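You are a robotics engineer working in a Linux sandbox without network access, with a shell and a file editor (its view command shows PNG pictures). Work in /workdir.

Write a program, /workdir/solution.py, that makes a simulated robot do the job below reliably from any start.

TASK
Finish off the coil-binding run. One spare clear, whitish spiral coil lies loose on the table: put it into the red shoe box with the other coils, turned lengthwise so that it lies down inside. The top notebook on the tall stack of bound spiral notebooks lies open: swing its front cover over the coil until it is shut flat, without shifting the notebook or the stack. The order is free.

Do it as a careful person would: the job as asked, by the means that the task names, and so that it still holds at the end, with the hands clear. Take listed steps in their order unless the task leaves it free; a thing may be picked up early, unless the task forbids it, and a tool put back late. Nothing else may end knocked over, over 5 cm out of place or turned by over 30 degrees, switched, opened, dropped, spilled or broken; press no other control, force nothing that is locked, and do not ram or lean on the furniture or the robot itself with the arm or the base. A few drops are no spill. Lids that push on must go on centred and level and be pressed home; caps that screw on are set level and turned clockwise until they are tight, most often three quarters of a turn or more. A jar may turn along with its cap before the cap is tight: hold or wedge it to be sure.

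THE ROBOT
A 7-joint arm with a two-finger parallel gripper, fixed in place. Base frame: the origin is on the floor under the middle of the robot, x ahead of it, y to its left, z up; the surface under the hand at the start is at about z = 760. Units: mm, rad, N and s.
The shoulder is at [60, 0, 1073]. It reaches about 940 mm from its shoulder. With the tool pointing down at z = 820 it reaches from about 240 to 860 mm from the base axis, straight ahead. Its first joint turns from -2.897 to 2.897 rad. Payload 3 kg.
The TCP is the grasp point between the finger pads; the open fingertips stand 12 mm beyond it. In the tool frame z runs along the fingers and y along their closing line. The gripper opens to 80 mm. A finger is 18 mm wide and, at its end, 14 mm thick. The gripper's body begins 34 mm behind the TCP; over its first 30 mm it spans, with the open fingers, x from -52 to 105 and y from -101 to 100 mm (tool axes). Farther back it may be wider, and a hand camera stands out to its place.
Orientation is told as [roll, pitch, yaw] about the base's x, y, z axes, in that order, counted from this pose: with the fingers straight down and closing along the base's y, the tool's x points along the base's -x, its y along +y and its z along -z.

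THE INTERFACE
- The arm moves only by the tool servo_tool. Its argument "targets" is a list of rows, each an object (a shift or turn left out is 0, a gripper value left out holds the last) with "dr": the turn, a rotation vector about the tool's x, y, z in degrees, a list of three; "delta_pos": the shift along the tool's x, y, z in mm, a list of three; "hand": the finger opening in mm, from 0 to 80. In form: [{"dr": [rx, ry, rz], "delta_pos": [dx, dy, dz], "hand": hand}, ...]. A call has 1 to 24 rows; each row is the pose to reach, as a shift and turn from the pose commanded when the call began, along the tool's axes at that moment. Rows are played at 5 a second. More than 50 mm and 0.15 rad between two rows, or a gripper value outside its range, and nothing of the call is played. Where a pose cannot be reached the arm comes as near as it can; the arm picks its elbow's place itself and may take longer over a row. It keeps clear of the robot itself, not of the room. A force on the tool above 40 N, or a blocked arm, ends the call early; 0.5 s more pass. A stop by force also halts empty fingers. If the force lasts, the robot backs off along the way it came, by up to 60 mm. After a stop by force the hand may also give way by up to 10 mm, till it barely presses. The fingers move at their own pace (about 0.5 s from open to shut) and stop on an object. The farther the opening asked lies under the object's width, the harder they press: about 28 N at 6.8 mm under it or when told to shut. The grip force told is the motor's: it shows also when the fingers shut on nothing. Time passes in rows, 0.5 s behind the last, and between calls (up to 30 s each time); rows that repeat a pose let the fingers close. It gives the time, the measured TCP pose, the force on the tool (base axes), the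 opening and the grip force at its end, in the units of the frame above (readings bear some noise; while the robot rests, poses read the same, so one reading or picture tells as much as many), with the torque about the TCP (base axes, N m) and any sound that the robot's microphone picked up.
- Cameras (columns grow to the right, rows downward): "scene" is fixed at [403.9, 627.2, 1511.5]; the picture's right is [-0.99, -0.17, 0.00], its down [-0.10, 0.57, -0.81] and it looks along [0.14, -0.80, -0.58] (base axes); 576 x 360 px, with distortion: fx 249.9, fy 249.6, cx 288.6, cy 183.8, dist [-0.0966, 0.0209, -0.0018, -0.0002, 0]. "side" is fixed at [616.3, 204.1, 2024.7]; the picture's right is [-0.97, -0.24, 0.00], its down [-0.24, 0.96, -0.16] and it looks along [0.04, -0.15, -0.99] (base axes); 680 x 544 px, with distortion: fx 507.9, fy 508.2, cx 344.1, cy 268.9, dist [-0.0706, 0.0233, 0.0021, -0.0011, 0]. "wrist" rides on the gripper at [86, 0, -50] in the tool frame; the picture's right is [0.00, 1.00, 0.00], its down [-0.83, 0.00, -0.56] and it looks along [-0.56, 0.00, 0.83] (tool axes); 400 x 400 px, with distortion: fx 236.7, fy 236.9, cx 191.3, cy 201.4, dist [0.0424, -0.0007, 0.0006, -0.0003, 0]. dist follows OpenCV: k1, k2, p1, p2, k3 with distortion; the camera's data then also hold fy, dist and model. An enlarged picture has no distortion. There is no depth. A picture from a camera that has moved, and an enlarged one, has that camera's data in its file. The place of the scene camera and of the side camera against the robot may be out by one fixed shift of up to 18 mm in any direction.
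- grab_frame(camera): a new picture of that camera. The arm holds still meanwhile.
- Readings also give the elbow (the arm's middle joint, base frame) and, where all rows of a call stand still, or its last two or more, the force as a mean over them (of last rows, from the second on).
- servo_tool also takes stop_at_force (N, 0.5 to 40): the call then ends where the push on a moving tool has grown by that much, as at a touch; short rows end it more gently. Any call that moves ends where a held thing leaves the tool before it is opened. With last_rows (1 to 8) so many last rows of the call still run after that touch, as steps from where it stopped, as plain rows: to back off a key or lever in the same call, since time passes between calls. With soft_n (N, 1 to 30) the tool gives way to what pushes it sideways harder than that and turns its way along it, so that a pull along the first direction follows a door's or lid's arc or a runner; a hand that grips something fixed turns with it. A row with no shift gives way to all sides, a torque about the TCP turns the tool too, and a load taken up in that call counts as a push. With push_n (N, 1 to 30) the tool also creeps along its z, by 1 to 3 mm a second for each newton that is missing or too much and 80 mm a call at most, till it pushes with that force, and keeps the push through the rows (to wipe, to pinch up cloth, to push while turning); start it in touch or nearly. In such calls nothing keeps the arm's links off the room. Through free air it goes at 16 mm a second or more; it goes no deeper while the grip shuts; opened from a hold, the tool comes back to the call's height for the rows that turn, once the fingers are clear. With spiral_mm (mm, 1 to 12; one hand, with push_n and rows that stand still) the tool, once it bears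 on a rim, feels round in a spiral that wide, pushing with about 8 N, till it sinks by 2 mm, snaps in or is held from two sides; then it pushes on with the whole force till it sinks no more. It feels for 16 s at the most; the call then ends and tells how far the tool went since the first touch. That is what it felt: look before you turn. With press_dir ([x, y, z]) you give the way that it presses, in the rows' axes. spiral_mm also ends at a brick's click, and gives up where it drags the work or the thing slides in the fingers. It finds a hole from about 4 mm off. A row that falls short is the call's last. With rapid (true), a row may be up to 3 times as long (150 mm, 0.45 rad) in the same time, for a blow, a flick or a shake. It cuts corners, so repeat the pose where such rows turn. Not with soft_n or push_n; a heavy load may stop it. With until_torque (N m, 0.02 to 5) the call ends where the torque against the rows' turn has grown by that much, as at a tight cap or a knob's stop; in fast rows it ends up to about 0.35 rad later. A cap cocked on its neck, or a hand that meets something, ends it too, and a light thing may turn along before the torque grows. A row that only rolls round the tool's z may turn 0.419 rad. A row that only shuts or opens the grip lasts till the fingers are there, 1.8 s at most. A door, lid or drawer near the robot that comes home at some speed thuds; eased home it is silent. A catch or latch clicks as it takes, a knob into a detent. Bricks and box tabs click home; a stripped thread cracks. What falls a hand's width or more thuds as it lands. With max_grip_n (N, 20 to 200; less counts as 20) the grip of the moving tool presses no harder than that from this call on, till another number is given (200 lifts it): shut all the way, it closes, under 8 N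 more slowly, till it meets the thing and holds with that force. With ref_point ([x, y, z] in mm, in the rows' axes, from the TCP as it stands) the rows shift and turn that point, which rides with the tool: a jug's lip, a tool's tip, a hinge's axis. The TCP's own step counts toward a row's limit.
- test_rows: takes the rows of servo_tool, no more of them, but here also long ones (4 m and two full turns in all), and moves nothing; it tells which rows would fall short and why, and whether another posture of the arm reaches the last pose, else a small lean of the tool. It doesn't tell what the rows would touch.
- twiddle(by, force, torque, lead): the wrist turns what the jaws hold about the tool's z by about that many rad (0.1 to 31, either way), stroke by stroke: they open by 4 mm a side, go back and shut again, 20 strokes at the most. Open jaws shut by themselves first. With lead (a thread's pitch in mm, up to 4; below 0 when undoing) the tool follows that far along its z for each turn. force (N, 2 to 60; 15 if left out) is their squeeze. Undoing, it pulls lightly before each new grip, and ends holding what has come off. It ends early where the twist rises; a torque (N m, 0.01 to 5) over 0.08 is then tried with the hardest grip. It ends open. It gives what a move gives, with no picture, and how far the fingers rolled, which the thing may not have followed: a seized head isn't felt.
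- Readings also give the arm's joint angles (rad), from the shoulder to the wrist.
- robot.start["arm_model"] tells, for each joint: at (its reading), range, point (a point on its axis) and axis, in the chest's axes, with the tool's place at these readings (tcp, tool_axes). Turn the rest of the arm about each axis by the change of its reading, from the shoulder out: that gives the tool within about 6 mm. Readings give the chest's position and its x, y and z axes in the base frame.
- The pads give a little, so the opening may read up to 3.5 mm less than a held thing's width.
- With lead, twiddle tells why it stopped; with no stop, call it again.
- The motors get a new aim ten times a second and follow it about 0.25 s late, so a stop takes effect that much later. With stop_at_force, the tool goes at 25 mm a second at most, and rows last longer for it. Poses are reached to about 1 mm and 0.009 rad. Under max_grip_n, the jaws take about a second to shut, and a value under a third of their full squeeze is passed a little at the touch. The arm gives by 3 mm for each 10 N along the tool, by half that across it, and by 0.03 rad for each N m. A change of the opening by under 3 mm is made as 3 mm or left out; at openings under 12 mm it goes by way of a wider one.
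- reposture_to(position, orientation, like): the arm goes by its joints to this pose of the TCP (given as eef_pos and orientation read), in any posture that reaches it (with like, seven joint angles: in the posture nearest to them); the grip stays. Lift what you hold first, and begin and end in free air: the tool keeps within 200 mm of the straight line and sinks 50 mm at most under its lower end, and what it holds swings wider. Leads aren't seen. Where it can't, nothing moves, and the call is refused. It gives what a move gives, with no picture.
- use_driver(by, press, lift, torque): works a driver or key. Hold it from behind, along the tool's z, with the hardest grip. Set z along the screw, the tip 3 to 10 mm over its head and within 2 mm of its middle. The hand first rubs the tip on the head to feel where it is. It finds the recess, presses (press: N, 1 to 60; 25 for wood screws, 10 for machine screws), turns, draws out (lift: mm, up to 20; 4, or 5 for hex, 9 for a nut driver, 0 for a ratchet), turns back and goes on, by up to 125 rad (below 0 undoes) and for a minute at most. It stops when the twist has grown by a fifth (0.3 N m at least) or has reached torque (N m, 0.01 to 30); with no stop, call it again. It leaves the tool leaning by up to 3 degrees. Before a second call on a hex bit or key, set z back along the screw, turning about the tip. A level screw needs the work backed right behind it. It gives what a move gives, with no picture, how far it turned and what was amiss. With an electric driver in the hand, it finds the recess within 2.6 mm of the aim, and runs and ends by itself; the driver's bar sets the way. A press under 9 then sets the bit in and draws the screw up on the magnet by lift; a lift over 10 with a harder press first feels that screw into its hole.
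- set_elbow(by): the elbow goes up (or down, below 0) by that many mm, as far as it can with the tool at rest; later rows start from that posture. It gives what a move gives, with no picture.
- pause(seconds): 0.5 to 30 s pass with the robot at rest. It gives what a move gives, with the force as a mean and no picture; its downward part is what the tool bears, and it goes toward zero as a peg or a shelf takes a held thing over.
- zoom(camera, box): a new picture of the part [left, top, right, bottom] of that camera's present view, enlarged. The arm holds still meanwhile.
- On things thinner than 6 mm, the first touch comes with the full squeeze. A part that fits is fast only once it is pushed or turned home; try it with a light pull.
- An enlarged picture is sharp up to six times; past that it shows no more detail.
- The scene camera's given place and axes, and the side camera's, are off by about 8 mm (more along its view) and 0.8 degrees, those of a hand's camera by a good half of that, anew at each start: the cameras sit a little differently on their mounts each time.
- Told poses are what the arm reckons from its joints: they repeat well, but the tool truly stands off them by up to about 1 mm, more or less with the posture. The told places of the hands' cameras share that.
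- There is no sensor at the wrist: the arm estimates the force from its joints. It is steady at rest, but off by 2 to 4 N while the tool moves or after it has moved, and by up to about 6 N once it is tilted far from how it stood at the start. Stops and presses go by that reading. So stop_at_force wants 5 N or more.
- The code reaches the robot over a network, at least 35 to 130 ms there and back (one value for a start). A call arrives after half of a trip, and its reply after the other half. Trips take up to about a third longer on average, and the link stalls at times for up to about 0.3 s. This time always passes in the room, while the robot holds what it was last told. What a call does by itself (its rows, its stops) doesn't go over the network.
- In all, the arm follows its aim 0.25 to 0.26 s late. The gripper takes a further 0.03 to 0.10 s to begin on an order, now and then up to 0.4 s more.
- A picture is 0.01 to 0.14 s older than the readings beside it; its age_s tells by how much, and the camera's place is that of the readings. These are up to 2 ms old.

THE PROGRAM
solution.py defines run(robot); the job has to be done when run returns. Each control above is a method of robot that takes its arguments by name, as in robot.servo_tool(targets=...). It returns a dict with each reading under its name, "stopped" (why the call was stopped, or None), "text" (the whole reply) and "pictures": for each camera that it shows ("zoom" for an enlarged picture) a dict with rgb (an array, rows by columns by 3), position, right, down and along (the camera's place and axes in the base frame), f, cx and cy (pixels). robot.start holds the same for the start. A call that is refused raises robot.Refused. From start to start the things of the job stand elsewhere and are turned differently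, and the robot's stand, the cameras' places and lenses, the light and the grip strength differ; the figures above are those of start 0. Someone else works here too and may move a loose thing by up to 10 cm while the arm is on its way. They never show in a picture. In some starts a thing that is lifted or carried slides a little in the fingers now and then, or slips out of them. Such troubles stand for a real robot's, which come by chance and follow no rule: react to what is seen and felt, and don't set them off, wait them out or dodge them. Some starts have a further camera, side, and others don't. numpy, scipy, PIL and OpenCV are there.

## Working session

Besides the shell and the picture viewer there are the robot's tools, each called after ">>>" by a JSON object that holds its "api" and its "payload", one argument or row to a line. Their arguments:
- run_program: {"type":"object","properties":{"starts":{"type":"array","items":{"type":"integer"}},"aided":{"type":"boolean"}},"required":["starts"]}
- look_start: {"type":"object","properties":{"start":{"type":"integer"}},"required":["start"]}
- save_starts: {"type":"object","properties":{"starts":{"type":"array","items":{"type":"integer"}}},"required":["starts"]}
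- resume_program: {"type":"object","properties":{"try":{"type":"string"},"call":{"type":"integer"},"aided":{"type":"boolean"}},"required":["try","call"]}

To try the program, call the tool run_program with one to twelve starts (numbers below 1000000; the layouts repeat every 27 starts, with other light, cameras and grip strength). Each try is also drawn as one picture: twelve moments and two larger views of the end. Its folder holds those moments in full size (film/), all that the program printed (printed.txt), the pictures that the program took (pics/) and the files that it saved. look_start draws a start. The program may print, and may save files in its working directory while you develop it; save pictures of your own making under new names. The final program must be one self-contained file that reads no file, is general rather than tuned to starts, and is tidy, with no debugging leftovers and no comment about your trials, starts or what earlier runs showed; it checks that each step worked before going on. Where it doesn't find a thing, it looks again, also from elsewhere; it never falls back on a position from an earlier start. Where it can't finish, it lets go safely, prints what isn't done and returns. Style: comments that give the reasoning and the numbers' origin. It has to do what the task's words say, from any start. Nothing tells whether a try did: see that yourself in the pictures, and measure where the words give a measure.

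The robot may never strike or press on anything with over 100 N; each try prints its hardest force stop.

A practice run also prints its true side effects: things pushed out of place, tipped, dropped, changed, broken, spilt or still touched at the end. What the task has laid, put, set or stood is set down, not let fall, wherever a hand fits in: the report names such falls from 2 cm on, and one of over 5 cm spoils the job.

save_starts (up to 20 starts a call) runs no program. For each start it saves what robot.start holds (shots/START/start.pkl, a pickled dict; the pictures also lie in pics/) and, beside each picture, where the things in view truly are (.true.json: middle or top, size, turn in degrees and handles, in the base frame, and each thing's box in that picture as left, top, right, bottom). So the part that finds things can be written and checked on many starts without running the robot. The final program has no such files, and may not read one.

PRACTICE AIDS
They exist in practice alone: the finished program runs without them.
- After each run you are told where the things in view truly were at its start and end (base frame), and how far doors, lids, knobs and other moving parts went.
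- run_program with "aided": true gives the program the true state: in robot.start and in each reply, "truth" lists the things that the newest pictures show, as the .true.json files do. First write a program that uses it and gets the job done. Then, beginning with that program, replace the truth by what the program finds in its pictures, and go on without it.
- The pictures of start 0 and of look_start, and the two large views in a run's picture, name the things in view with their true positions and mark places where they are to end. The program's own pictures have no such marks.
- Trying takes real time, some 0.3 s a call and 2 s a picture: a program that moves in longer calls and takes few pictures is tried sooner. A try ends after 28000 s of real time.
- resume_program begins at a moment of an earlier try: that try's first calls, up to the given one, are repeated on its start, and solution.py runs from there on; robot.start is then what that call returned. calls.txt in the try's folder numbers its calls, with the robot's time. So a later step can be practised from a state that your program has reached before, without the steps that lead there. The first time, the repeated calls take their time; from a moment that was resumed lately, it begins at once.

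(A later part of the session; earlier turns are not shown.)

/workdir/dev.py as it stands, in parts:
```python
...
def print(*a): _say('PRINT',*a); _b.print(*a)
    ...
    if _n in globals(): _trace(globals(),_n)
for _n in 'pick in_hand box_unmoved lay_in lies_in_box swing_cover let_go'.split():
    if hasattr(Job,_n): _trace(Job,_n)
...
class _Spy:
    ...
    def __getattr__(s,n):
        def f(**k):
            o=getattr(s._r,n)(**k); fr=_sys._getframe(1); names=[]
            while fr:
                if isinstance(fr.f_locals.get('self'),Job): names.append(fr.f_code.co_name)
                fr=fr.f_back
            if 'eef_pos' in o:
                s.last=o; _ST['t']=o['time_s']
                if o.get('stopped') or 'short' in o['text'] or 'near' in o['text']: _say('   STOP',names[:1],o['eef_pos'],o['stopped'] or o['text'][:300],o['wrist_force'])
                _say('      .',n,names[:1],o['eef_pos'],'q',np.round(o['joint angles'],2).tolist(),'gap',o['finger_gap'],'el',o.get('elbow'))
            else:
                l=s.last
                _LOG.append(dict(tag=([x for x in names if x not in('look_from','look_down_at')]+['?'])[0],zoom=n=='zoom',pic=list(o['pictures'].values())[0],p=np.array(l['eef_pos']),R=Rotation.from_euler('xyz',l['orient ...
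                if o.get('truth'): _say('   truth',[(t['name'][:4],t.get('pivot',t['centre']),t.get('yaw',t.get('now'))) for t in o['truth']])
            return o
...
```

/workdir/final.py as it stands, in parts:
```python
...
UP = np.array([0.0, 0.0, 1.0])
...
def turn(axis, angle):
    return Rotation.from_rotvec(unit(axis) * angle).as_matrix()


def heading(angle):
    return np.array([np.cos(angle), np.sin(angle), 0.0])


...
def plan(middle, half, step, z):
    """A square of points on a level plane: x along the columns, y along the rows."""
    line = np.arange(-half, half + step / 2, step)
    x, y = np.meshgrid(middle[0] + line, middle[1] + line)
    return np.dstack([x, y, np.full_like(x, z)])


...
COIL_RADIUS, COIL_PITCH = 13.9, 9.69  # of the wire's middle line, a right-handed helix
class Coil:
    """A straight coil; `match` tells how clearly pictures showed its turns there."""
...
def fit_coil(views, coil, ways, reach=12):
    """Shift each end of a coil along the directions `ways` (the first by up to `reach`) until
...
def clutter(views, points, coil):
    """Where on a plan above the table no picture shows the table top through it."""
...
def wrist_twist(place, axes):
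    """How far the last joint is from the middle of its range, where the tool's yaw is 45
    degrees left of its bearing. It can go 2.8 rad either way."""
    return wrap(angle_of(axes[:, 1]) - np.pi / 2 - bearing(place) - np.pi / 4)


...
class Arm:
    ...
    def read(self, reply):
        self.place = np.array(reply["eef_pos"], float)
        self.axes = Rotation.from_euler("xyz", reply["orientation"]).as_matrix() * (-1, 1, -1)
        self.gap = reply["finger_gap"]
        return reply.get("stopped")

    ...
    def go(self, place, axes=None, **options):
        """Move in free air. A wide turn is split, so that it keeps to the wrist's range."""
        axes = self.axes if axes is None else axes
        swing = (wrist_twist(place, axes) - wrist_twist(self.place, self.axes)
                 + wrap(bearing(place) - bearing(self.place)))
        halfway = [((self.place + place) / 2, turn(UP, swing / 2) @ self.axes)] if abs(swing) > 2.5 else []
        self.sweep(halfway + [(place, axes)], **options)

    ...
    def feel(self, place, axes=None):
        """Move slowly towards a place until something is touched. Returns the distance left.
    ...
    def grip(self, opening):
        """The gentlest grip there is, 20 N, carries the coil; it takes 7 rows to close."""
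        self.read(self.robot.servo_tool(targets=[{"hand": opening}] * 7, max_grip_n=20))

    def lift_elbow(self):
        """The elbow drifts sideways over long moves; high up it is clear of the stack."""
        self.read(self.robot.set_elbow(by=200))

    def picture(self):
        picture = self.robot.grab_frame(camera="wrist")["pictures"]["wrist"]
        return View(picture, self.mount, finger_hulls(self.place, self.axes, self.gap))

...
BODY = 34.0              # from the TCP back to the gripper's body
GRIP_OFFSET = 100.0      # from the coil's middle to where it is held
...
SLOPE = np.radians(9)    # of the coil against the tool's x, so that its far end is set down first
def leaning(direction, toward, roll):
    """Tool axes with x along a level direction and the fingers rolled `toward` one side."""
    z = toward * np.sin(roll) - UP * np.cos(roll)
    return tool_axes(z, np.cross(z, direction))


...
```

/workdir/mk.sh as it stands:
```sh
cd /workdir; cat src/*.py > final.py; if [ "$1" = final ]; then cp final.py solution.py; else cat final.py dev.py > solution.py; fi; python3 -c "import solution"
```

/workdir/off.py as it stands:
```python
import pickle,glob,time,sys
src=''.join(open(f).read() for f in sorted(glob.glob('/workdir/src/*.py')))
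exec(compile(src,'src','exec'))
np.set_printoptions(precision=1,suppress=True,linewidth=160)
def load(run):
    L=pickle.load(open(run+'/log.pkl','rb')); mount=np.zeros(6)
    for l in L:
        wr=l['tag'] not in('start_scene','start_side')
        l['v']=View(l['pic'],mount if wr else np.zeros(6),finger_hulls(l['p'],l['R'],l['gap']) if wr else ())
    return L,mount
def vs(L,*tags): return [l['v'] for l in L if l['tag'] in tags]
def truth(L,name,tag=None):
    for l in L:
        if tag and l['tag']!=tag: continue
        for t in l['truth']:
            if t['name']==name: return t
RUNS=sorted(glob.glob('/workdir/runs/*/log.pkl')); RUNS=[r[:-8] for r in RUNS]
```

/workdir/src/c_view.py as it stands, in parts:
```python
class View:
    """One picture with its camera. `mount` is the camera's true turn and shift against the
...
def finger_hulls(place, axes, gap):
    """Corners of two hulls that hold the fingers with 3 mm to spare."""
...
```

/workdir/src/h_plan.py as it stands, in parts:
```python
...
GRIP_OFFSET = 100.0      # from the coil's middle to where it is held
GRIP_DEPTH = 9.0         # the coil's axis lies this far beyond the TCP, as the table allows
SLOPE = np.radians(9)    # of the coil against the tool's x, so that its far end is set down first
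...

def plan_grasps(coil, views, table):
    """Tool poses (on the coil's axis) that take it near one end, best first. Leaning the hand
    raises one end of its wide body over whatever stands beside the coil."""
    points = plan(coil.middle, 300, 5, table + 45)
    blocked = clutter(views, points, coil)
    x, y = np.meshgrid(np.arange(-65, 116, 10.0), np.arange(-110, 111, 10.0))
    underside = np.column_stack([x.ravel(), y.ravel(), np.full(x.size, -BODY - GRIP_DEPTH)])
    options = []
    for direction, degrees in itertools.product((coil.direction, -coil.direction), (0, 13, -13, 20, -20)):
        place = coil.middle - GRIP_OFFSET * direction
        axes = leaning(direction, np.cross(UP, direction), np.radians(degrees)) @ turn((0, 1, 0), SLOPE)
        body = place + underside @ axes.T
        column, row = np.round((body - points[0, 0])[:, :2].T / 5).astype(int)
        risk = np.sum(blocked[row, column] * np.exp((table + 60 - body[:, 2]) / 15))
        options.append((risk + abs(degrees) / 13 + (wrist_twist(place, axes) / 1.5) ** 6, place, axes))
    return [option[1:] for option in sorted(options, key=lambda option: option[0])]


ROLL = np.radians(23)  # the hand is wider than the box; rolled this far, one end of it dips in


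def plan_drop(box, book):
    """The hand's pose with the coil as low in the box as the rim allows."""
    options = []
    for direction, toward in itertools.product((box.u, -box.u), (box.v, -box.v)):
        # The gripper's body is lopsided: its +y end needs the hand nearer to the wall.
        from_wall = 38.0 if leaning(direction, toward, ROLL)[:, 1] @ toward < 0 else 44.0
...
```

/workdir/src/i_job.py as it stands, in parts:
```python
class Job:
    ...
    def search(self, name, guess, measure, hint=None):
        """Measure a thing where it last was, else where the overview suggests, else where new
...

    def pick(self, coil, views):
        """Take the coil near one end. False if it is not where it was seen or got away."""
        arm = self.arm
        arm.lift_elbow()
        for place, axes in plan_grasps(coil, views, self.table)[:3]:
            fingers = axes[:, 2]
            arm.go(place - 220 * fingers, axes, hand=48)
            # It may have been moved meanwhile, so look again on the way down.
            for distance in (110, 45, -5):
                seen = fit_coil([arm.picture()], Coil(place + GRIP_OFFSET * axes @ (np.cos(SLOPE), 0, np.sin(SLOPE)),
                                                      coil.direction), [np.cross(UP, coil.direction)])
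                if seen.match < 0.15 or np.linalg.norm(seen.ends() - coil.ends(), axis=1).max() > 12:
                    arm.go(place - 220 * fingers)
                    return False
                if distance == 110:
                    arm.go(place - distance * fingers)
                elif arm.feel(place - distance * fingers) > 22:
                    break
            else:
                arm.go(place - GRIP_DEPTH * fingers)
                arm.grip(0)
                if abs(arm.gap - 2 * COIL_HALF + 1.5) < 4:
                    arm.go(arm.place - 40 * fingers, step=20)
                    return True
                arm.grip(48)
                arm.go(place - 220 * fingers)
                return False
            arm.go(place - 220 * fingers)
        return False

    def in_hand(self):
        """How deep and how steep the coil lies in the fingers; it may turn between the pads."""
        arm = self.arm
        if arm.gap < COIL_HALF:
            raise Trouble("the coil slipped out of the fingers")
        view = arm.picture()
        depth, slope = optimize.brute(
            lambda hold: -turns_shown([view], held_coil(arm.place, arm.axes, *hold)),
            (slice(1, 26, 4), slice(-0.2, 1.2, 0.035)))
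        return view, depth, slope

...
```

```bash
cd /workdir && python3 - <<'EOF'
s=open('src/i_job.py').read()
a=s.index('    def pick(self'); b=s.index('    def in_hand')
s=s[:a]+'''    def still_there(self, coil):
        seen = fit_coil([self.arm.picture()], coil, [np.cross(UP, coil.direction)], reach=6)
        offset = seen.middle - coil.middle
        return (seen.match > 0.15 and abs(offset @ coil.direction) < 8
                and np.linalg.norm(np.cross(offset, coil.direction)) < 5
                and abs(seen.direction @ coil.direction) > np.cos(0.04))

    def pick(self, coil, views):
        """Take the coil near one end. False if it is not where it was seen or got away."""
        arm = self.arm
        arm.lift_elbow()
        for place, axes in plan_grasps(coil, views, self.table)[:3]:
            fingers = axes[:, 2]
            above = place - 220 * fingers
            arm.go(above, axes, hand=42)
            # It may be moved while the hand is on its way, so look again on the way down.
            if not self.still_there(coil):
                return False
            arm.go(place - 110 * fingers)
            there = self.still_there(coil)
            if there and arm.feel(place - 45 * fingers) < 5:
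                there = self.still_there(coil)
                # The fingertips meet the table before the TCP meets the coil's axis.
                if there and arm.feel(place) < GRIP_DEPTH + 6:
                    arm.go(arm.place - 1.5 * fingers)
                    arm.grip(0)
                    if abs(arm.gap - 2 * COIL_RADIUS) < 4:
                        arm.go(arm.place - 40 * fingers, step=20)
                        return True
                    arm.grip(42)
                    there = False
            arm.go(above)
            if not there:
                break
        return False

'''+s[b:]
open('src/i_job.py','w').write(s)
s=open('src/h_plan.py').read()
s=s.replace("risk = np.sum(blocked[row, column] * np.exp((table + 60 - body[:, 2]) / 15))","risk = np.sum(blocked[row, column] * np.exp((table + 35 - body[:, 2]) / 15))")
open('src/h_plan.py','w').write(s)
s=open('dev.py').read()
s=s.replace("'pick in_hand","'pick still_there in_hand")
s=s.replace("for t in o['truth']])","for t in o['truth'] if t['name'] in ('binding coil','shoe box','notebook cover')][:3])")
open('dev.py','w').write(s)
EOF
sh mk.sh
```

```text
(no output)
```

>>> {"api": "run_program", "payload": {
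  "starts": [27,28,29,33,35,36,38,40,41,42,43,44],
  "aided": true
}}

```text
start 27: the program ran to its end; ended at 121 s after 75 calls; force stops 0; side effects: none; picture: runs/012_start27/film.png
truly, at the start (base frame, mm): binding coil middle [635.0, 288.0, 775.0], turned -1.0 degrees; shoe box middle [529.0, -109.0, 816.0], turned -14.0 degrees; notebook cover middle [853.0, 108.0, 1012.0], turned to 180.0 degrees (shut 0.0, open 180.0)
truly, at the end (base frame, mm): binding coil middle [566.0, -122.0, 778.0], turned -16.0 degrees; shoe box middle [529.0, -109.0, 816.0], turned -15.0 degrees; notebook cover middle [849.0, -118.0, 1028.0], turned to -0.0 degrees (shut 0.0, open 180.0); spiral notebook middle [849.0, -101.0, 1020.0], turned -91.0 degrees; spiral notebook middle [847.0, -97.0, 986.0], turned -91.0 degrees; spiral notebook middle [847.0, -135.0, 1003.0], turned 89.0 degrees; spiral notebook middle [844.0, -93.0, 952.0], turned -91.0 degrees; spiral notebook middle [845.0, -128.0, 969.0], turned 89.0 degrees; spiral notebook middle [842.0, -93.0, 919.0], turned -91.0 degrees; spiral notebook middle [842.0, -130.0, 936.0], turned 89.0 degrees; spiral notebook middle [840.0, -126.0, 902.0], turned 89.0 degrees; spiral notebook middle [839.0, -90.0, 885.0], turned -91.0 degrees; spiral notebook middle [837.0, -123.0, 869.0], turned 89.0 degrees; spiral notebook middle [837.0, -89.0, 852.0], turned -91.0 degrees; binding coil middle [551.0, -116.0, 778.0], turned -16.0 degrees; binding coil middle [591.0, -128.0, 778.0], turned -15.0 degrees
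truly, parts that move: notebook cover turns from 0 (shut) to 180 (open) degrees: 180 at the start, -0 to 180 on the way, -0 at the end

start 28: the program ran to its end; ended at 118 s after 75 calls; force stops 0; side effects: none; picture: runs/012_start28/film.png
truly, at the start (base frame, mm): binding coil middle [635.0, 238.0, 775.0], turned -1.0 degrees; shoe box middle [413.0, -150.0, 816.0], turned -76.0 degrees; notebook cover middle [853.0, 58.0, 1012.0], turned to 180.0 degrees (shut 0.0, open 180.0)
truly, at the end (base frame, mm): binding coil middle [397.0, -102.0, 779.0], turned -72.0 degrees; shoe box middle [413.0, -150.0, 816.0], turned -76.0 degrees; notebook cover middle [849.0, -168.0, 1028.0], turned to -0.0 degrees (shut 0.0, open 180.0); spiral notebook middle [849.0, -151.0, 1020.0], turned -91.0 degrees; spiral notebook middle [847.0, -147.0, 986.0], turned -91.0 degrees; spiral notebook middle [847.0, -185.0, 1003.0], turned 89.0 degrees; binding coil middle [400.0, -80.0, 778.0], turned -77.0 degrees; spiral notebook middle [844.0, -143.0, 952.0], turned -91.0 degrees; binding coil middle [403.0, -124.0, 778.0], turned -73.0 degrees; spiral notebook middle [845.0, -178.0, 969.0], turned 89.0 degrees; binding coil middle [420.0, -166.0, 778.0], turned -76.0 degrees; binding coil middle [425.0, -209.0, 778.0], turned -76.0 degrees; spiral notebook middle [842.0, -143.0, 919.0], turned -91.0 degrees; spiral notebook middle [842.0, -180.0, 936.0], turned 89.0 degrees
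truly, parts that move: notebook cover turns from 0 (shut) to 180 (open) degrees: 180 at the start, -0 to 180 on the way, -0 at the end

start 29: the program ran to its end; ended at 120 s after 75 calls; force stops 0; side effects: none; picture: runs/012_start29/film.png
truly, at the start (base frame, mm): binding coil middle [635.0, 388.0, 775.0], turned -1.0 degrees; shoe box middle [383.0, -157.0, 816.0], turned -135.0 degrees; notebook cover middle [853.0, 208.0, 1012.0], turned to 180.0 degrees (shut 0.0, open 180.0)
truly, at the end (base frame, mm): binding coil middle [356.0, -179.0, 781.0], turned -139.0 degrees; shoe box middle [385.0, -156.0, 816.0], turned -135.0 degrees; notebook cover middle [849.0, -18.0, 1028.0], turned to -0.0 degrees (shut 0.0, open 180.0); binding coil middle [439.0, -106.0, 778.0], turned -135.0 degrees; spiral notebook middle [847.0, -35.0, 1003.0], turned 89.0 degrees; binding coil middle [406.0, -131.0, 778.0], turned -135.0 degrees; spiral notebook middle [849.0, -1.0, 1020.0], turned -91.0 degrees; spiral notebook middle [845.0, -28.0, 969.0], turned 89.0 degrees; spiral notebook middle [847.0, 3.0, 986.0], turned -91.0 degrees; binding coil middle [366.0, -172.0, 778.0], turned -137.0 degrees
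truly, parts that move: notebook cover turns from 0 (shut) to 180 (open) degrees: 180 at the start, -0 to 180 on the way, -0 at the end; punch lever turns from 0 (shut) to 62 (open) degrees: -0 at the start, -0 to -0 on the way, -0 at the end

start 33: the program ran to its end; ended at 117 s after 75 calls; force stops 0; side effects: none; picture: runs/012_start33/film.png
truly, at the start (base frame, mm): binding coil middle [635.0, 338.0, 775.0], turned -1.0 degrees; shoe box middle [439.0, -80.0, 816.0], turned -138.0 degrees; notebook cover middle [853.0, 158.0, 1012.0], turned to 180.0 degrees (shut 0.0, open 180.0)
truly, at the end (base frame, mm): binding coil middle [405.0, -104.0, 778.0], turned -140.0 degrees; shoe box middle [439.0, -80.0, 816.0], turned -138.0 degrees; notebook cover middle [849.0, -68.0, 1028.0], turned to -0.0 degrees (shut 0.0, open 180.0); spiral notebook middle [849.0, -50.0, 1020.0], turned -91.0 degrees; spiral notebook middle [847.0, -47.0, 986.0], turned -91.0 degrees; spiral notebook middle [847.0, -85.0, 1003.0], turned 89.0 degrees; binding coil middle [497.0, -33.0, 778.0], turned -138.0 degrees; spiral notebook middle [845.0, -78.0, 969.0], turned 89.0 degrees; spiral notebook middle [844.0, -43.0, 952.0], turned -91.0 degrees; binding coil middle [457.0, -60.0, 778.0], turned -138.0 degrees; spiral notebook middle [842.0, -79.0, 936.0], turned 89.0 degrees; binding coil middle [429.0, -94.0, 778.0], turned -138.0 degrees; spiral notebook middle [842.0, -43.0, 919.0], turned -91.0 degrees
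truly, parts that move: notebook cover turns from 0 (shut) to 180 (open) degrees: 180 at the start, -0 to 180 on the way, -0 at the end

start 35: the program ran to its end; ended at 118 s after 75 calls; force stops 0; side effects: none; picture: runs/012_start35/film.png
truly, at the start (base frame, mm): binding coil middle [635.0, 238.0, 775.0], turned -1.0 degrees; shoe box middle [418.0, -168.0, 816.0], turned -19.0 degrees; notebook cover middle [853.0, 58.0, 1012.0], turned to 180.0 degrees (shut 0.0, open 180.0)
truly, at the end (base frame, mm): binding coil middle [372.0, -157.0, 778.0], turned -15.0 degrees; shoe box middle [418.0, -168.0, 816.0], turned -19.0 degrees; notebook cover middle [849.0, -168.0, 1028.0], turned to -0.0 degrees (shut 0.0, open 180.0); spiral notebook middle [849.0, -150.0, 1020.0], turned -91.0 degrees; spiral notebook middle [847.0, -147.0, 986.0], turned -91.0 degrees; spiral notebook middle [847.0, -185.0, 1003.0], turned 89.0 degrees; spiral notebook middle [845.0, -178.0, 969.0], turned 89.0 degrees; spiral notebook middle [844.0, -143.0, 952.0], turned -91.0 degrees; binding coil middle [474.0, -190.0, 778.0], turned -19.0 degrees; binding coil middle [435.0, -171.0, 778.0], turned -19.0 degrees; binding coil middle [399.0, -166.0, 778.0], turned -18.0 degrees; spiral notebook middle [842.0, -179.0, 936.0], turned 89.0 degrees; spiral notebook middle [842.0, -143.0, 919.0], turned -91.0 degrees; binding coil middle [353.0, -142.0, 778.0], turned -19.0 degrees
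truly, parts that move: notebook cover turns from 0 (shut) to 180 (open) degrees: 180 at the start, -0 to 180 on the way, -0 at the end

start 36: the program ran to its end; ended at 122 s after 75 calls; force stops 0; side effects: none; picture: runs/012_start36/film.png
truly, at the start (base frame, mm): binding coil middle [635.0, 338.0, 775.0], turned -1.0 degrees; shoe box middle [410.0, -34.0, 816.0], turned -96.0 degrees; notebook cover middle [853.0, 158.0, 1012.0], turned to 180.0 degrees (shut 0.0, open 180.0)
truly, at the end (base frame, mm): binding coil middle [414.0, 11.0, 778.0], turned -96.0 degrees; shoe box middle [410.0, -34.0, 816.0], turned -96.0 degrees; notebook cover middle [849.0, -68.0, 1028.0], turned to -0.0 degrees (shut 0.0, open 180.0); binding coil middle [415.0, 29.0, 778.0], turned -98.0 degrees; binding coil middle [409.0, -14.0, 778.0], turned -96.0 degrees; spiral notebook middle [849.0, -50.0, 1020.0], turned -91.0 degrees; binding coil middle [411.0, -51.0, 778.0], turned -96.0 degrees; spiral notebook middle [847.0, -47.0, 986.0], turned -91.0 degrees
truly, parts that move: notebook cover turns from 0 (shut) to 180 (open) degrees: 180 at the start, -0 to 180 on the way, -0 at the end

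start 38: the program ran to its end; ended at 118 s after 75 calls; force stops 0; side effects: none; picture: runs/012_start38/film.png
truly, at the start (base frame, mm): binding coil middle [635.0, 338.0, 775.0], turned -1.0 degrees; shoe box middle [444.0, -187.0, 816.0], turned -98.0 degrees; notebook cover middle [853.0, 158.0, 1012.0], turned to 180.0 degrees (shut 0.0, open 180.0)
truly, at the end (base frame, mm): binding coil middle [447.0, -140.0, 778.0], turned -98.0 degrees; shoe box middle [444.0, -187.0, 816.0], turned -98.0 degrees; notebook cover middle [849.0, -68.0, 1028.0], turned to -0.0 degrees (shut 0.0, open 180.0); spiral notebook middle [849.0, -51.0, 1020.0], turned -91.0 degrees; spiral notebook middle [847.0, -85.0, 1003.0], turned 89.0 degrees; spiral notebook middle [847.0, -47.0, 986.0], turned -91.0 degrees; spiral notebook middle [845.0, -78.0, 969.0], turned 89.0 degrees; spiral notebook middle [844.0, -43.0, 952.0], turned -91.0 degrees; spiral notebook middle [842.0, -80.0, 936.0], turned 89.0 degrees; spiral notebook middle [842.0, -43.0, 919.0], turned -91.0 degrees; binding coil middle [458.0, -119.0, 778.0], turned -98.0 degrees; spiral notebook middle [840.0, -76.0, 902.0], turned 89.0 degrees; binding coil middle [443.0, -167.0, 778.0], turned -98.0 degrees; binding coil middle [445.0, -204.0, 778.0], turned -98.0 degrees; spiral notebook middle [839.0, -40.0, 885.0], turned -91.0 degrees
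truly, parts that move: notebook cover turns from 0 (shut) to 180 (open) degrees: 180 at the start, -0 to 180 on the way, -0 at the end; punch lever turns from 0 (shut) to 62 (open) degrees: -0 at the start, -0 to -0 on the way, -0 at the end

start 40: the program ran to its end; ended at 123 s after 75 calls; force stops 0; side effects: none; picture: runs/012_start40/film.png
truly, at the start (base frame, mm): binding coil middle [635.0, 338.0, 775.0], turned -1.0 degrees; shoe box middle [472.0, -225.0, 816.0], turned -60.0 degrees; notebook cover middle [853.0, 158.0, 1012.0], turned to 180.0 degrees (shut 0.0, open 180.0)
truly, at the end (base frame, mm): binding coil middle [449.0, -192.0, 778.0], turned -59.0 degrees; shoe box middle [472.0, -225.0, 816.0], turned -60.0 degrees; notebook cover middle [849.0, -68.0, 1028.0], turned to -0.0 degrees (shut 0.0, open 180.0); spiral notebook middle [847.0, -85.0, 1003.0], turned 89.0 degrees; spiral notebook middle [849.0, -51.0, 1020.0], turned -91.0 degrees; spiral notebook middle [845.0, -78.0, 969.0], turned 89.0 degrees; spiral notebook middle [847.0, -47.0, 986.0], turned -91.0 degrees; spiral notebook middle [842.0, -80.0, 936.0], turned 89.0 degrees; spiral notebook middle [844.0, -43.0, 952.0], turned -91.0 degrees; spiral notebook middle [840.0, -76.0, 902.0], turned 89.0 degrees; spiral notebook middle [842.0, -43.0, 919.0], turned -91.0 degrees; binding coil middle [483.0, -238.0, 778.0], turned -60.0 degrees; binding coil middle [460.0, -213.0, 778.0], turned -60.0 degrees; binding coil middle [440.0, -163.0, 778.0], turned -60.0 degrees; spiral notebook middle [839.0, -40.0, 885.0], turned -91.0 degrees; spiral notebook middle [837.0, -73.0, 869.0], turned 89.0 degrees
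truly, parts that move: notebook cover turns from 0 (shut) to 180 (open) degrees: 180 at the start, -0 to 180 on the way, -0 at the end; punch lever turns from 0 (shut) to 62 (open) degrees: -0 at the start, -0 to -0 on the way, -0 at the end

start 41: the program ran to its end; ended at 114 s after 75 calls; force stops 0; side effects: none; picture: runs/012_start41/film.png
truly, at the start (base frame, mm): binding coil middle [635.0, 288.0, 775.0], turned -1.0 degrees; shoe box middle [454.0, -48.0, 816.0], turned -63.0 degrees; notebook cover middle [853.0, 108.0, 1012.0], turned to 180.0 degrees (shut 0.0, open 180.0)
truly, at the end (base frame, mm): binding coil middle [431.0, -6.0, 780.0], turned -60.0 degrees; shoe box middle [454.0, -48.0, 816.0], turned -63.0 degrees; notebook cover middle [849.0, -118.0, 1028.0], turned to -0.0 degrees (shut 0.0, open 180.0); spiral notebook middle [849.0, -101.0, 1020.0], turned -91.0 degrees; spiral notebook middle [847.0, -97.0, 986.0], turned -91.0 degrees; binding coil middle [423.0, 8.0, 778.0], turned -65.0 degrees; binding coil middle [441.0, -28.0, 778.0], turned -62.0 degrees; spiral notebook middle [847.0, -135.0, 1003.0], turned 89.0 degrees; binding coil middle [464.0, -61.0, 778.0], turned -63.0 degrees; spiral notebook middle [844.0, -93.0, 952.0], turned -91.0 degrees; spiral notebook middle [845.0, -128.0, 969.0], turned 89.0 degrees; binding coil middle [479.0, -102.0, 778.0], turned -63.0 degrees
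truly, parts that move: notebook cover turns from 0 (shut) to 180 (open) degrees: 180 at the start, -0 to 180 on the way, -0 at the end

start 42: the program ran to its end; ended at 116 s after 75 calls; force stops 0; side effects: none; picture: runs/012_start42/film.png
truly, at the start (base frame, mm): binding coil middle [635.0, 338.0, 775.0], turned -1.0 degrees; shoe box middle [467.0, -164.0, 816.0], turned -146.0 degrees; notebook cover middle [853.0, 158.0, 1012.0], turned to 180.0 degrees (shut 0.0, open 180.0)
truly, at the end (base frame, mm): binding coil middle [429.0, -181.0, 778.0], turned -148.0 degrees; shoe box middle [464.0, -160.0, 816.0], turned -147.0 degrees; notebook cover middle [849.0, -68.0, 1028.0], turned to -0.0 degrees (shut 0.0, open 180.0); spiral notebook middle [849.0, -51.0, 1020.0], turned -91.0 degrees; spiral notebook middle [847.0, -85.0, 1003.0], turned 89.0 degrees; spiral notebook middle [847.0, -47.0, 986.0], turned -91.0 degrees; spiral notebook middle [845.0, -78.0, 969.0], turned 89.0 degrees; spiral notebook middle [844.0, -43.0, 952.0], turned -91.0 degrees; spiral notebook middle [842.0, -80.0, 936.0], turned 89.0 degrees; spiral notebook middle [842.0, -43.0, 919.0], turned -91.0 degrees; spiral notebook middle [840.0, -76.0, 902.0], turned 89.0 degrees; binding coil middle [524.0, -125.0, 778.0], turned -147.0 degrees; binding coil middle [485.0, -144.0, 778.0], turned -147.0 degrees; spiral notebook middle [839.0, -40.0, 885.0], turned -91.0 degrees; binding coil middle [456.0, -174.0, 778.0], turned -148.0 degrees; spiral notebook middle [837.0, -73.0, 869.0], turned 89.0 degrees
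truly, parts that move: notebook cover turns from 0 (shut) to 180 (open) degrees: 180 at the start, -0 to 180 on the way, -0 at the end; punch lever turns from 0 (shut) to 62 (open) degrees: -0 at the start, -0 to -0 on the way, -0 at the end

start 43: the program ran to its end; ended at 120 s after 75 calls; force stops 0; side effects: none; picture: runs/012_start43/film.png
truly, at the start (base frame, mm): binding coil middle [635.0, 388.0, 775.0], turned -1.0 degrees; shoe box middle [473.0, -140.0, 816.0], turned -48.0 degrees; notebook cover middle [853.0, 208.0, 1012.0], turned to 180.0 degrees (shut 0.0, open 180.0)
truly, at the end (base frame, mm): binding coil middle [439.0, -101.0, 780.0], turned -44.0 degrees; shoe box middle [473.0, -140.0, 816.0], turned -48.0 degrees; notebook cover middle [849.0, -18.0, 1028.0], turned to -0.0 degrees (shut 0.0, open 180.0); spiral notebook middle [849.0, 0.0, 1020.0], turned -91.0 degrees; spiral notebook middle [847.0, -35.0, 1003.0], turned 89.0 degrees; spiral notebook middle [847.0, 3.0, 986.0], turned -91.0 degrees; spiral notebook middle [845.0, -28.0, 969.0], turned 89.0 degrees; spiral notebook middle [844.0, 7.0, 952.0], turned -91.0 degrees; spiral notebook middle [842.0, -29.0, 936.0], turned 89.0 degrees; spiral notebook middle [842.0, 7.0, 919.0], turned -91.0 degrees; spiral notebook middle [840.0, -26.0, 902.0], turned 89.0 degrees; spiral notebook middle [839.0, 10.0, 885.0], turned -91.0 degrees; binding coil middle [486.0, -150.0, 778.0], turned -48.0 degrees; binding coil middle [459.0, -128.0, 778.0], turned -48.0 degrees; spiral notebook middle [837.0, -23.0, 869.0], turned 89.0 degrees; binding coil middle [430.0, -92.0, 778.0], turned -49.0 degrees
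truly, parts that move: notebook cover turns from 0 (shut) to 180 (open) degrees: 180 at the start, -0 to 180 on the way, -0 at the end; punch lever turns from 0 (shut) to 62 (open) degrees: -0 at the start, -0 to -0 on the way, -0 at the end

start 44: the program ran to its end; ended at 118 s after 75 calls; force stops 0; side effects: none; picture: runs/012_start44/film.png
truly, at the start (base frame, mm): binding coil middle [635.0, 288.0, 775.0], turned -1.0 degrees; shoe box middle [450.0, -190.0, 816.0], turned -36.0 degrees; notebook cover middle [853.0, 108.0, 1012.0], turned to 180.0 degrees (shut 0.0, open 180.0)
truly, at the end (base frame, mm): binding coil middle [413.0, -165.0, 778.0], turned -37.0 degrees; shoe box middle [450.0, -190.0, 816.0], turned -36.0 degrees; notebook cover middle [849.0, -118.0, 1028.0], turned to -0.0 degrees (shut 0.0, open 180.0); spiral notebook middle [849.0, -100.0, 1020.0], turned -91.0 degrees; spiral notebook middle [847.0, -135.0, 1003.0], turned 89.0 degrees; spiral notebook middle [847.0, -97.0, 986.0], turned -91.0 degrees; spiral notebook middle [845.0, -128.0, 969.0], turned 89.0 degrees; spiral notebook middle [844.0, -93.0, 952.0], turned -91.0 degrees; spiral notebook middle [842.0, -129.0, 936.0], turned 89.0 degrees; spiral notebook middle [842.0, -93.0, 919.0], turned -91.0 degrees; spiral notebook middle [840.0, -126.0, 902.0], turned 89.0 degrees; binding coil middle [465.0, -197.0, 778.0], turned -36.0 degrees; binding coil middle [497.0, -227.0, 778.0], turned -36.0 degrees; binding coil middle [428.0, -177.0, 778.0], turned -36.0 degrees; spiral notebook middle [839.0, -90.0, 885.0], turned -91.0 degrees; binding coil middle [398.0, -154.0, 778.0], turned -38.0 degrees
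truly, parts that move: notebook cover turns from 0 (shut) to 180 (open) degrees: 180 at the start, -0 to 180 on the way, -0 at the end; punch lever turns from 0 (shut) to 62 (open) degrees: -0 at the start, -0 to -0 on the way, -0 at the end
```

```bash
cd /workdir && cat > sm.py <<'EOF'
import sys,re,glob
for r in sys.argv[1:]:
    t=open(r+'/log.txt').read().splitlines(); o=[]
    for l in t:
        if 'plan_grasps' in l: o.append('gz'+re.search(r'z(\[.*?\])',l).group(1))
        m=re.search(r'feel -> (\S+)',l)
        if m: o.append('f%.0f'%float(m.group(1)))
        m=re.search(r'in_hand -> \[V, (\S+), (\S+)\]',l)
        if m: o.append('h(%.0f,%.0f°)'%(float(m.group(1)),float(m.group(2))*57.3))
        if 'False' in l or 'None' in l and 'fit_' in l or 'RAISED' in l or 'PRINT' in l: o.append('!!'+l[7:70])
        if 'STOP' in l and 'as much as was asked' not in l: o.append('!!'+l[7:150])
        m=re.search(r'fit_coil -> .* m=(\S+)\)',l)
        if m and float(m.group(1))>.025: o.append(m.group(1)[1:])
    tr=[l for l in t if '  truth' in l]
    i=[k for k,l in enumerate(t) if 'lay_in ->' in l]
    if i:
        l=[l for l in t[:i[-1]] if '  truth' in l]
        if l: o.append('rel '+re.search(r"\[\('bind', (\[.*?\])",l[-1]).group(1) if "[('bind'" in l[-1] else '')
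    print(r.split('_')[-1],' '.join(o))
EOF
python3 sm.py runs/012_*; grep -A12 "lay_in" runs/012_start42/log.txt | head -12 | cut -c1-330
```

```text
start27 f1 .21 .30 .34 gz[0.34, -0.16, -0.93] .40 .32 f1 .32 f11 h(10,10°) h(8,11°) f10 h(11,7°) .26 rel [573.0, -124.0, 795.0]
start28 f1 .23 .29 .33 gz[0.34, -0.16, -0.93] .40 .34 f1 .27 f11 h(21,7°) h(15,9°) f10 h(17,6°) .24 rel [398.0, -107.0, 790.0]
start29 f1 .12 .30 .35 gz[0.34, -0.16, -0.93] .41 .32 f0 .23 f12 h(11,9°) h(11,10°) f10 h(10,5°) .31 rel [350.0, -182.0, 794.0]
start33 f1 .17 .32 .36 gz[0.34, -0.16, -0.93] .40 .31 f1 .32 f12 h(11,9°) h(11,9°) f9 h(9,5°) .32 rel [401.0, -105.0, 795.0]
start35 f1 .32 .35 .36 gz[0.34, -0.16, -0.93] .39 .33 f0 .25 f12 h(11,10°) h(10,9°) f9 h(15,5°) .21 rel [376.0, -159.0, 790.0]
start36 f1 .23 .32 .03 .36 gz[0.34, -0.16, -0.93] .38 .31 f1 .28 f13 h(13,10°) h(12,7°) f10 h(26,21°) .22 rel [411.0, 12.0, 793.0]
start38 f1 .22 .35 .36 gz[0.34, -0.16, -0.93] .38 .31 f1 .31 f12 h(11,9°) h(12,9°) f11 h(13,9°) .24 rel [446.0, -138.0, 794.0]
start40 f1 .19 .32 .36 gz[0.34, -0.16, -0.93] .40 .32 f1 .21 f14 h(13,9°) h(14,8°) f10 h(12,7°) .31 rel [446.0, -191.0, 793.0]
start41 f1 .16 .26 .32 gz[0.34, -0.16, -0.93] .40 .34 f1 .27 f13 h(12,10°) h(12,9°) f10 h(12,7°) .24 rel [430.0, -9.0, 793.0]
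start42 f1 .24 .35 .37 gz[0.34, -0.16, -0.93] .38 .32 f1 .27 f12 h(10,13°) h(12,15°) f10 h(12,6°) .26 rel [423.0, -183.0, 796.0]
start43 f1 .17 .32 .36 gz[0.34, -0.16, -0.93] .40 .28 f1 .22 f12 h(18,9°) h(16,9°) f10 h(14,5°) .28 rel [441.0, -106.0, 791.0]
start44 f1 .29 .34 .36 gz[0.34, -0.16, -0.93] .38 .31 f0 .31 f12 h(12,10°) h(12,10°) f11 h(10,6°) .18 rel [409.0, -165.0, 794.0]
  98.0       . servo_tool ['lay_in'] [479.2, -269.5, 907.2] q [-0.01, 0.24, -0.47, 2.23, -0.28, 0.94, 0.78] gap 28.4 el [206.1, -38.8, 1362.0]
 102.7    STOP ['lay_in'] [480.0, -268.8, 817.4] stopped in row 3: the force on the tool changed by as much as was asked; the commanded pose now lies on the row's line, as far along as the tool got [-0.5, -0.5, -0.5]
 102.7       . servo_tool ['lay_in'] [480.0, -268.8, 817.4] q [-0.05, 0.45, -0.43, 2.23, -0.22, 0.75, 0.78] gap 28.6 el [263.1, -45.0, 1324.9]
 103.6    STOP ['lay_in'] [479.9, -268.7, 817.3] stopped in row 1: the force on the tool changed by as much as was asked; the commanded pose now lies on the row's line, as far along as the tool got [1.4, -0.4, -1.8]
 103.6       . servo_tool ['lay_in'] [479.9, -268.7, 817.3] q [-0.05, 0.45, -0.43, 2.23, -0.22, 0.75, 0.78] gap 28.6 el [262.9, -44.1, 1325.2]
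 103.6 feel -> 9.87
 103.6    truth [('bind', [423.0, -183.0, 796.0], -153.0), ('shoe', [464.0, -160.0, 816.0], -147.0), ('note', [851.0, 45.0, 1020.0], -0.0)]
 103.6 in_hand -> [V, 12.04, 0.11]
 106.0       . servo_tool ['lay_in'] [479.9, -268.8, 817.3] q [-0.05, 0.45, -0.43, 2.23, -0.22, 0.75, 0.78] gap 38.4 el [262.9, -44.1, 1325.2]
 107.6       . servo_tool ['lay_in'] [478.3, -268.0, 1000.2] q [0.01, 0.07, -0.48, 2.17, -0.33, 1.17, 0.77] gap 38.4 el [155.0, -37.1, 1383.0]
 109.8       . servo_tool ['lay_in'] [478.7, -268.3, 999.7] q [0.01, 0.07, -0.48, 2.16, -0.32, 1.17, 0.76] gap 80.1 el [156.1, -37.1, 1383.2]
 109.8 lay_in -> Coil([ 424.  -186.   796.1] 121.3° el -5.8 m=0.00)
```

```bash
cd /workdir && cat > t11.py <<'EOF'
from off import *
import re
def load2(run):
    L=pickle.load(open(run+'/log.pkl','rb')); m=np.array(eval(re.findall(r'mount \d+ (\[.*\])',open(run+'/log.txt').read())[-1]))/[57,57,57,1,1,1]
    for l in L: l['v']=View(l['pic'],m,() if l['zoom'] else finger_hulls(l['p'],l['R'],l['gap']))
    return L,m
if __name__=='__main__':
  for r in sorted(glob.glob('runs/012_*'))[:4]+['runs/011_start5']:
    L,m=load2(r); V=[l['v'] for l in L if l['tag']=='measure_coil' and not l['zoom']]
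    k=truth(L,'binding coil','measure_coil'); coil=Coil(k['centre'],heading(np.radians(k['yaw']+90))); table=760
    points = plan(coil.middle, 300, 5, table + 45)
    blocked = clutter(V, points, coil)
    x, y = np.meshgrid(np.arange(-55, 106, 10.0), np.arange(-100, 101, 10.0))
    underside = np.column_stack([x.ravel(), y.ravel(), np.full(x.size, -BODY - 7)])
    o=[]
    for direction, degrees in itertools.product((coil.direction, -coil.direction), (0, 13, -13, 20, -20)):
        place = coil.middle - GRIP_OFFSET * direction
        axes = leaning(direction, np.cross(UP, direction), np.radians(degrees)) @ turn((0, 1, 0), SLOPE)
        body = place + underside @ axes.T
        column, row = np.round((body - points[0, 0])[:, :2].T / 5).astype(int)
        o.append('%d:%.2f(%d)'%(degrees,np.sum(blocked[row, column] * np.exp((table + 60 - body[:, 2]) / 25)),blocked[row,column].sum()))
    print(r,' '.join(o))
EOF
python3 t11.py
```

```text
runs/012_start27 0:40.41(42) 13:104.24(48) -13:7.80(20) 20:189.56(57) -20:2.61(10) 0:36.21(39) 13:10.78(26) -13:94.66(46) 20:4.25(15) -20:165.82(54)
runs/012_start28 0:40.41(42) 13:117.54(54) -13:11.37(27) 20:196.86(59) -20:3.44(13) 0:43.49(45) 13:13.58(31) -13:109.16(52) 20:5.64(19) -20:177.17(56)
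runs/012_start29 0:40.41(42) 13:119.16(55) -13:11.37(27) 20:199.66(60) -20:3.44(13) 0:43.52(45) 13:13.66(31) -13:111.64(53) 20:5.70(19) -20:188.66(60)
runs/012_start33 0:40.41(42) 13:119.16(55) -13:11.37(27) 20:196.86(59) -20:3.44(13) 0:36.21(39) 13:10.78(26) -13:95.69(46) 20:4.25(15) -20:167.52(54)
runs/011_start5 0:40.50(42) 13:117.30(54) -13:10.83(26) 20:202.54(60) -20:3.44(13) 0:41.10(43) 13:12.51(29) -13:111.28(52) 20:4.95(17) -20:178.44(57)
```

```bash
cd /workdir && python3 - <<'EOF'
s=open('src/h_plan.py').read()
a=s.index('def plan_grasps'); b=s.index('ROLL = np')
s=s[:a]+'''def plan_grasps(coil, views, table):
    """Tool poses (on the coil's axis) that take it near one end: the best first, then ever
    safer ones. Leaning the hand raises one end of its wide body over whatever stands beside the
    coil, but makes the grip shallower."""
    points = plan(coil.middle, 300, 5, table + 45)
    blocked = clutter(views, points, coil)
    x, y = np.meshgrid(np.arange(-55, 106, 10.0), np.arange(-100, 101, 10.0))
    underside = np.column_stack([x.ravel(), y.ravel(), np.full(x.size, -BODY - GRIP_DEPTH)])
    options = []
    for direction, degrees in itertools.product((coil.direction, -coil.direction), (0, 13, -13, 20, -20)):
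        place = coil.middle - GRIP_OFFSET * direction
        axes = leaning(direction, np.cross(UP, direction), np.radians(degrees)) @ turn((0, 1, 0), SLOPE)
        body = place + underside @ axes.T
        column, row = np.round((body - points[0, 0])[:, :2].T / 5).astype(int)
        # Heights of the clutter are unknown: the lower the body passes over it, the worse.
        risk = np.sum(blocked[row, column] * np.exp((table + 60 - body[:, 2]) / 25))
        cost = risk / 18 + (degrees / 13) ** 2 + (wrist_twist(place, axes) / 1.9) ** 6
        options.append((cost, risk, place, axes))
    chain = []
    for _, risk, place, axes in sorted(options, key=lambda option: option[0]):
        if abs(wrist_twist(place, axes)) < 2.6 and (not chain or risk < chain[-1][0]):
            chain.append((risk, place, axes))
    return [grasp[1:] for grasp in chain]


'''+s[b:]
s=s.replace("GRIP_DEPTH = 9.0 ","GRIP_DEPTH = 7.0 ")
open('src/h_plan.py','w').write(s)
s=open('src/i_job.py').read()
s=s.replace("self.table)[:3]:","self.table):").replace("< GRIP_DEPTH + 6:","< GRIP_DEPTH + 8:")
open('src/i_job.py','w').write(s)
EOF
sh mk.sh
```

```text
(no output)
```

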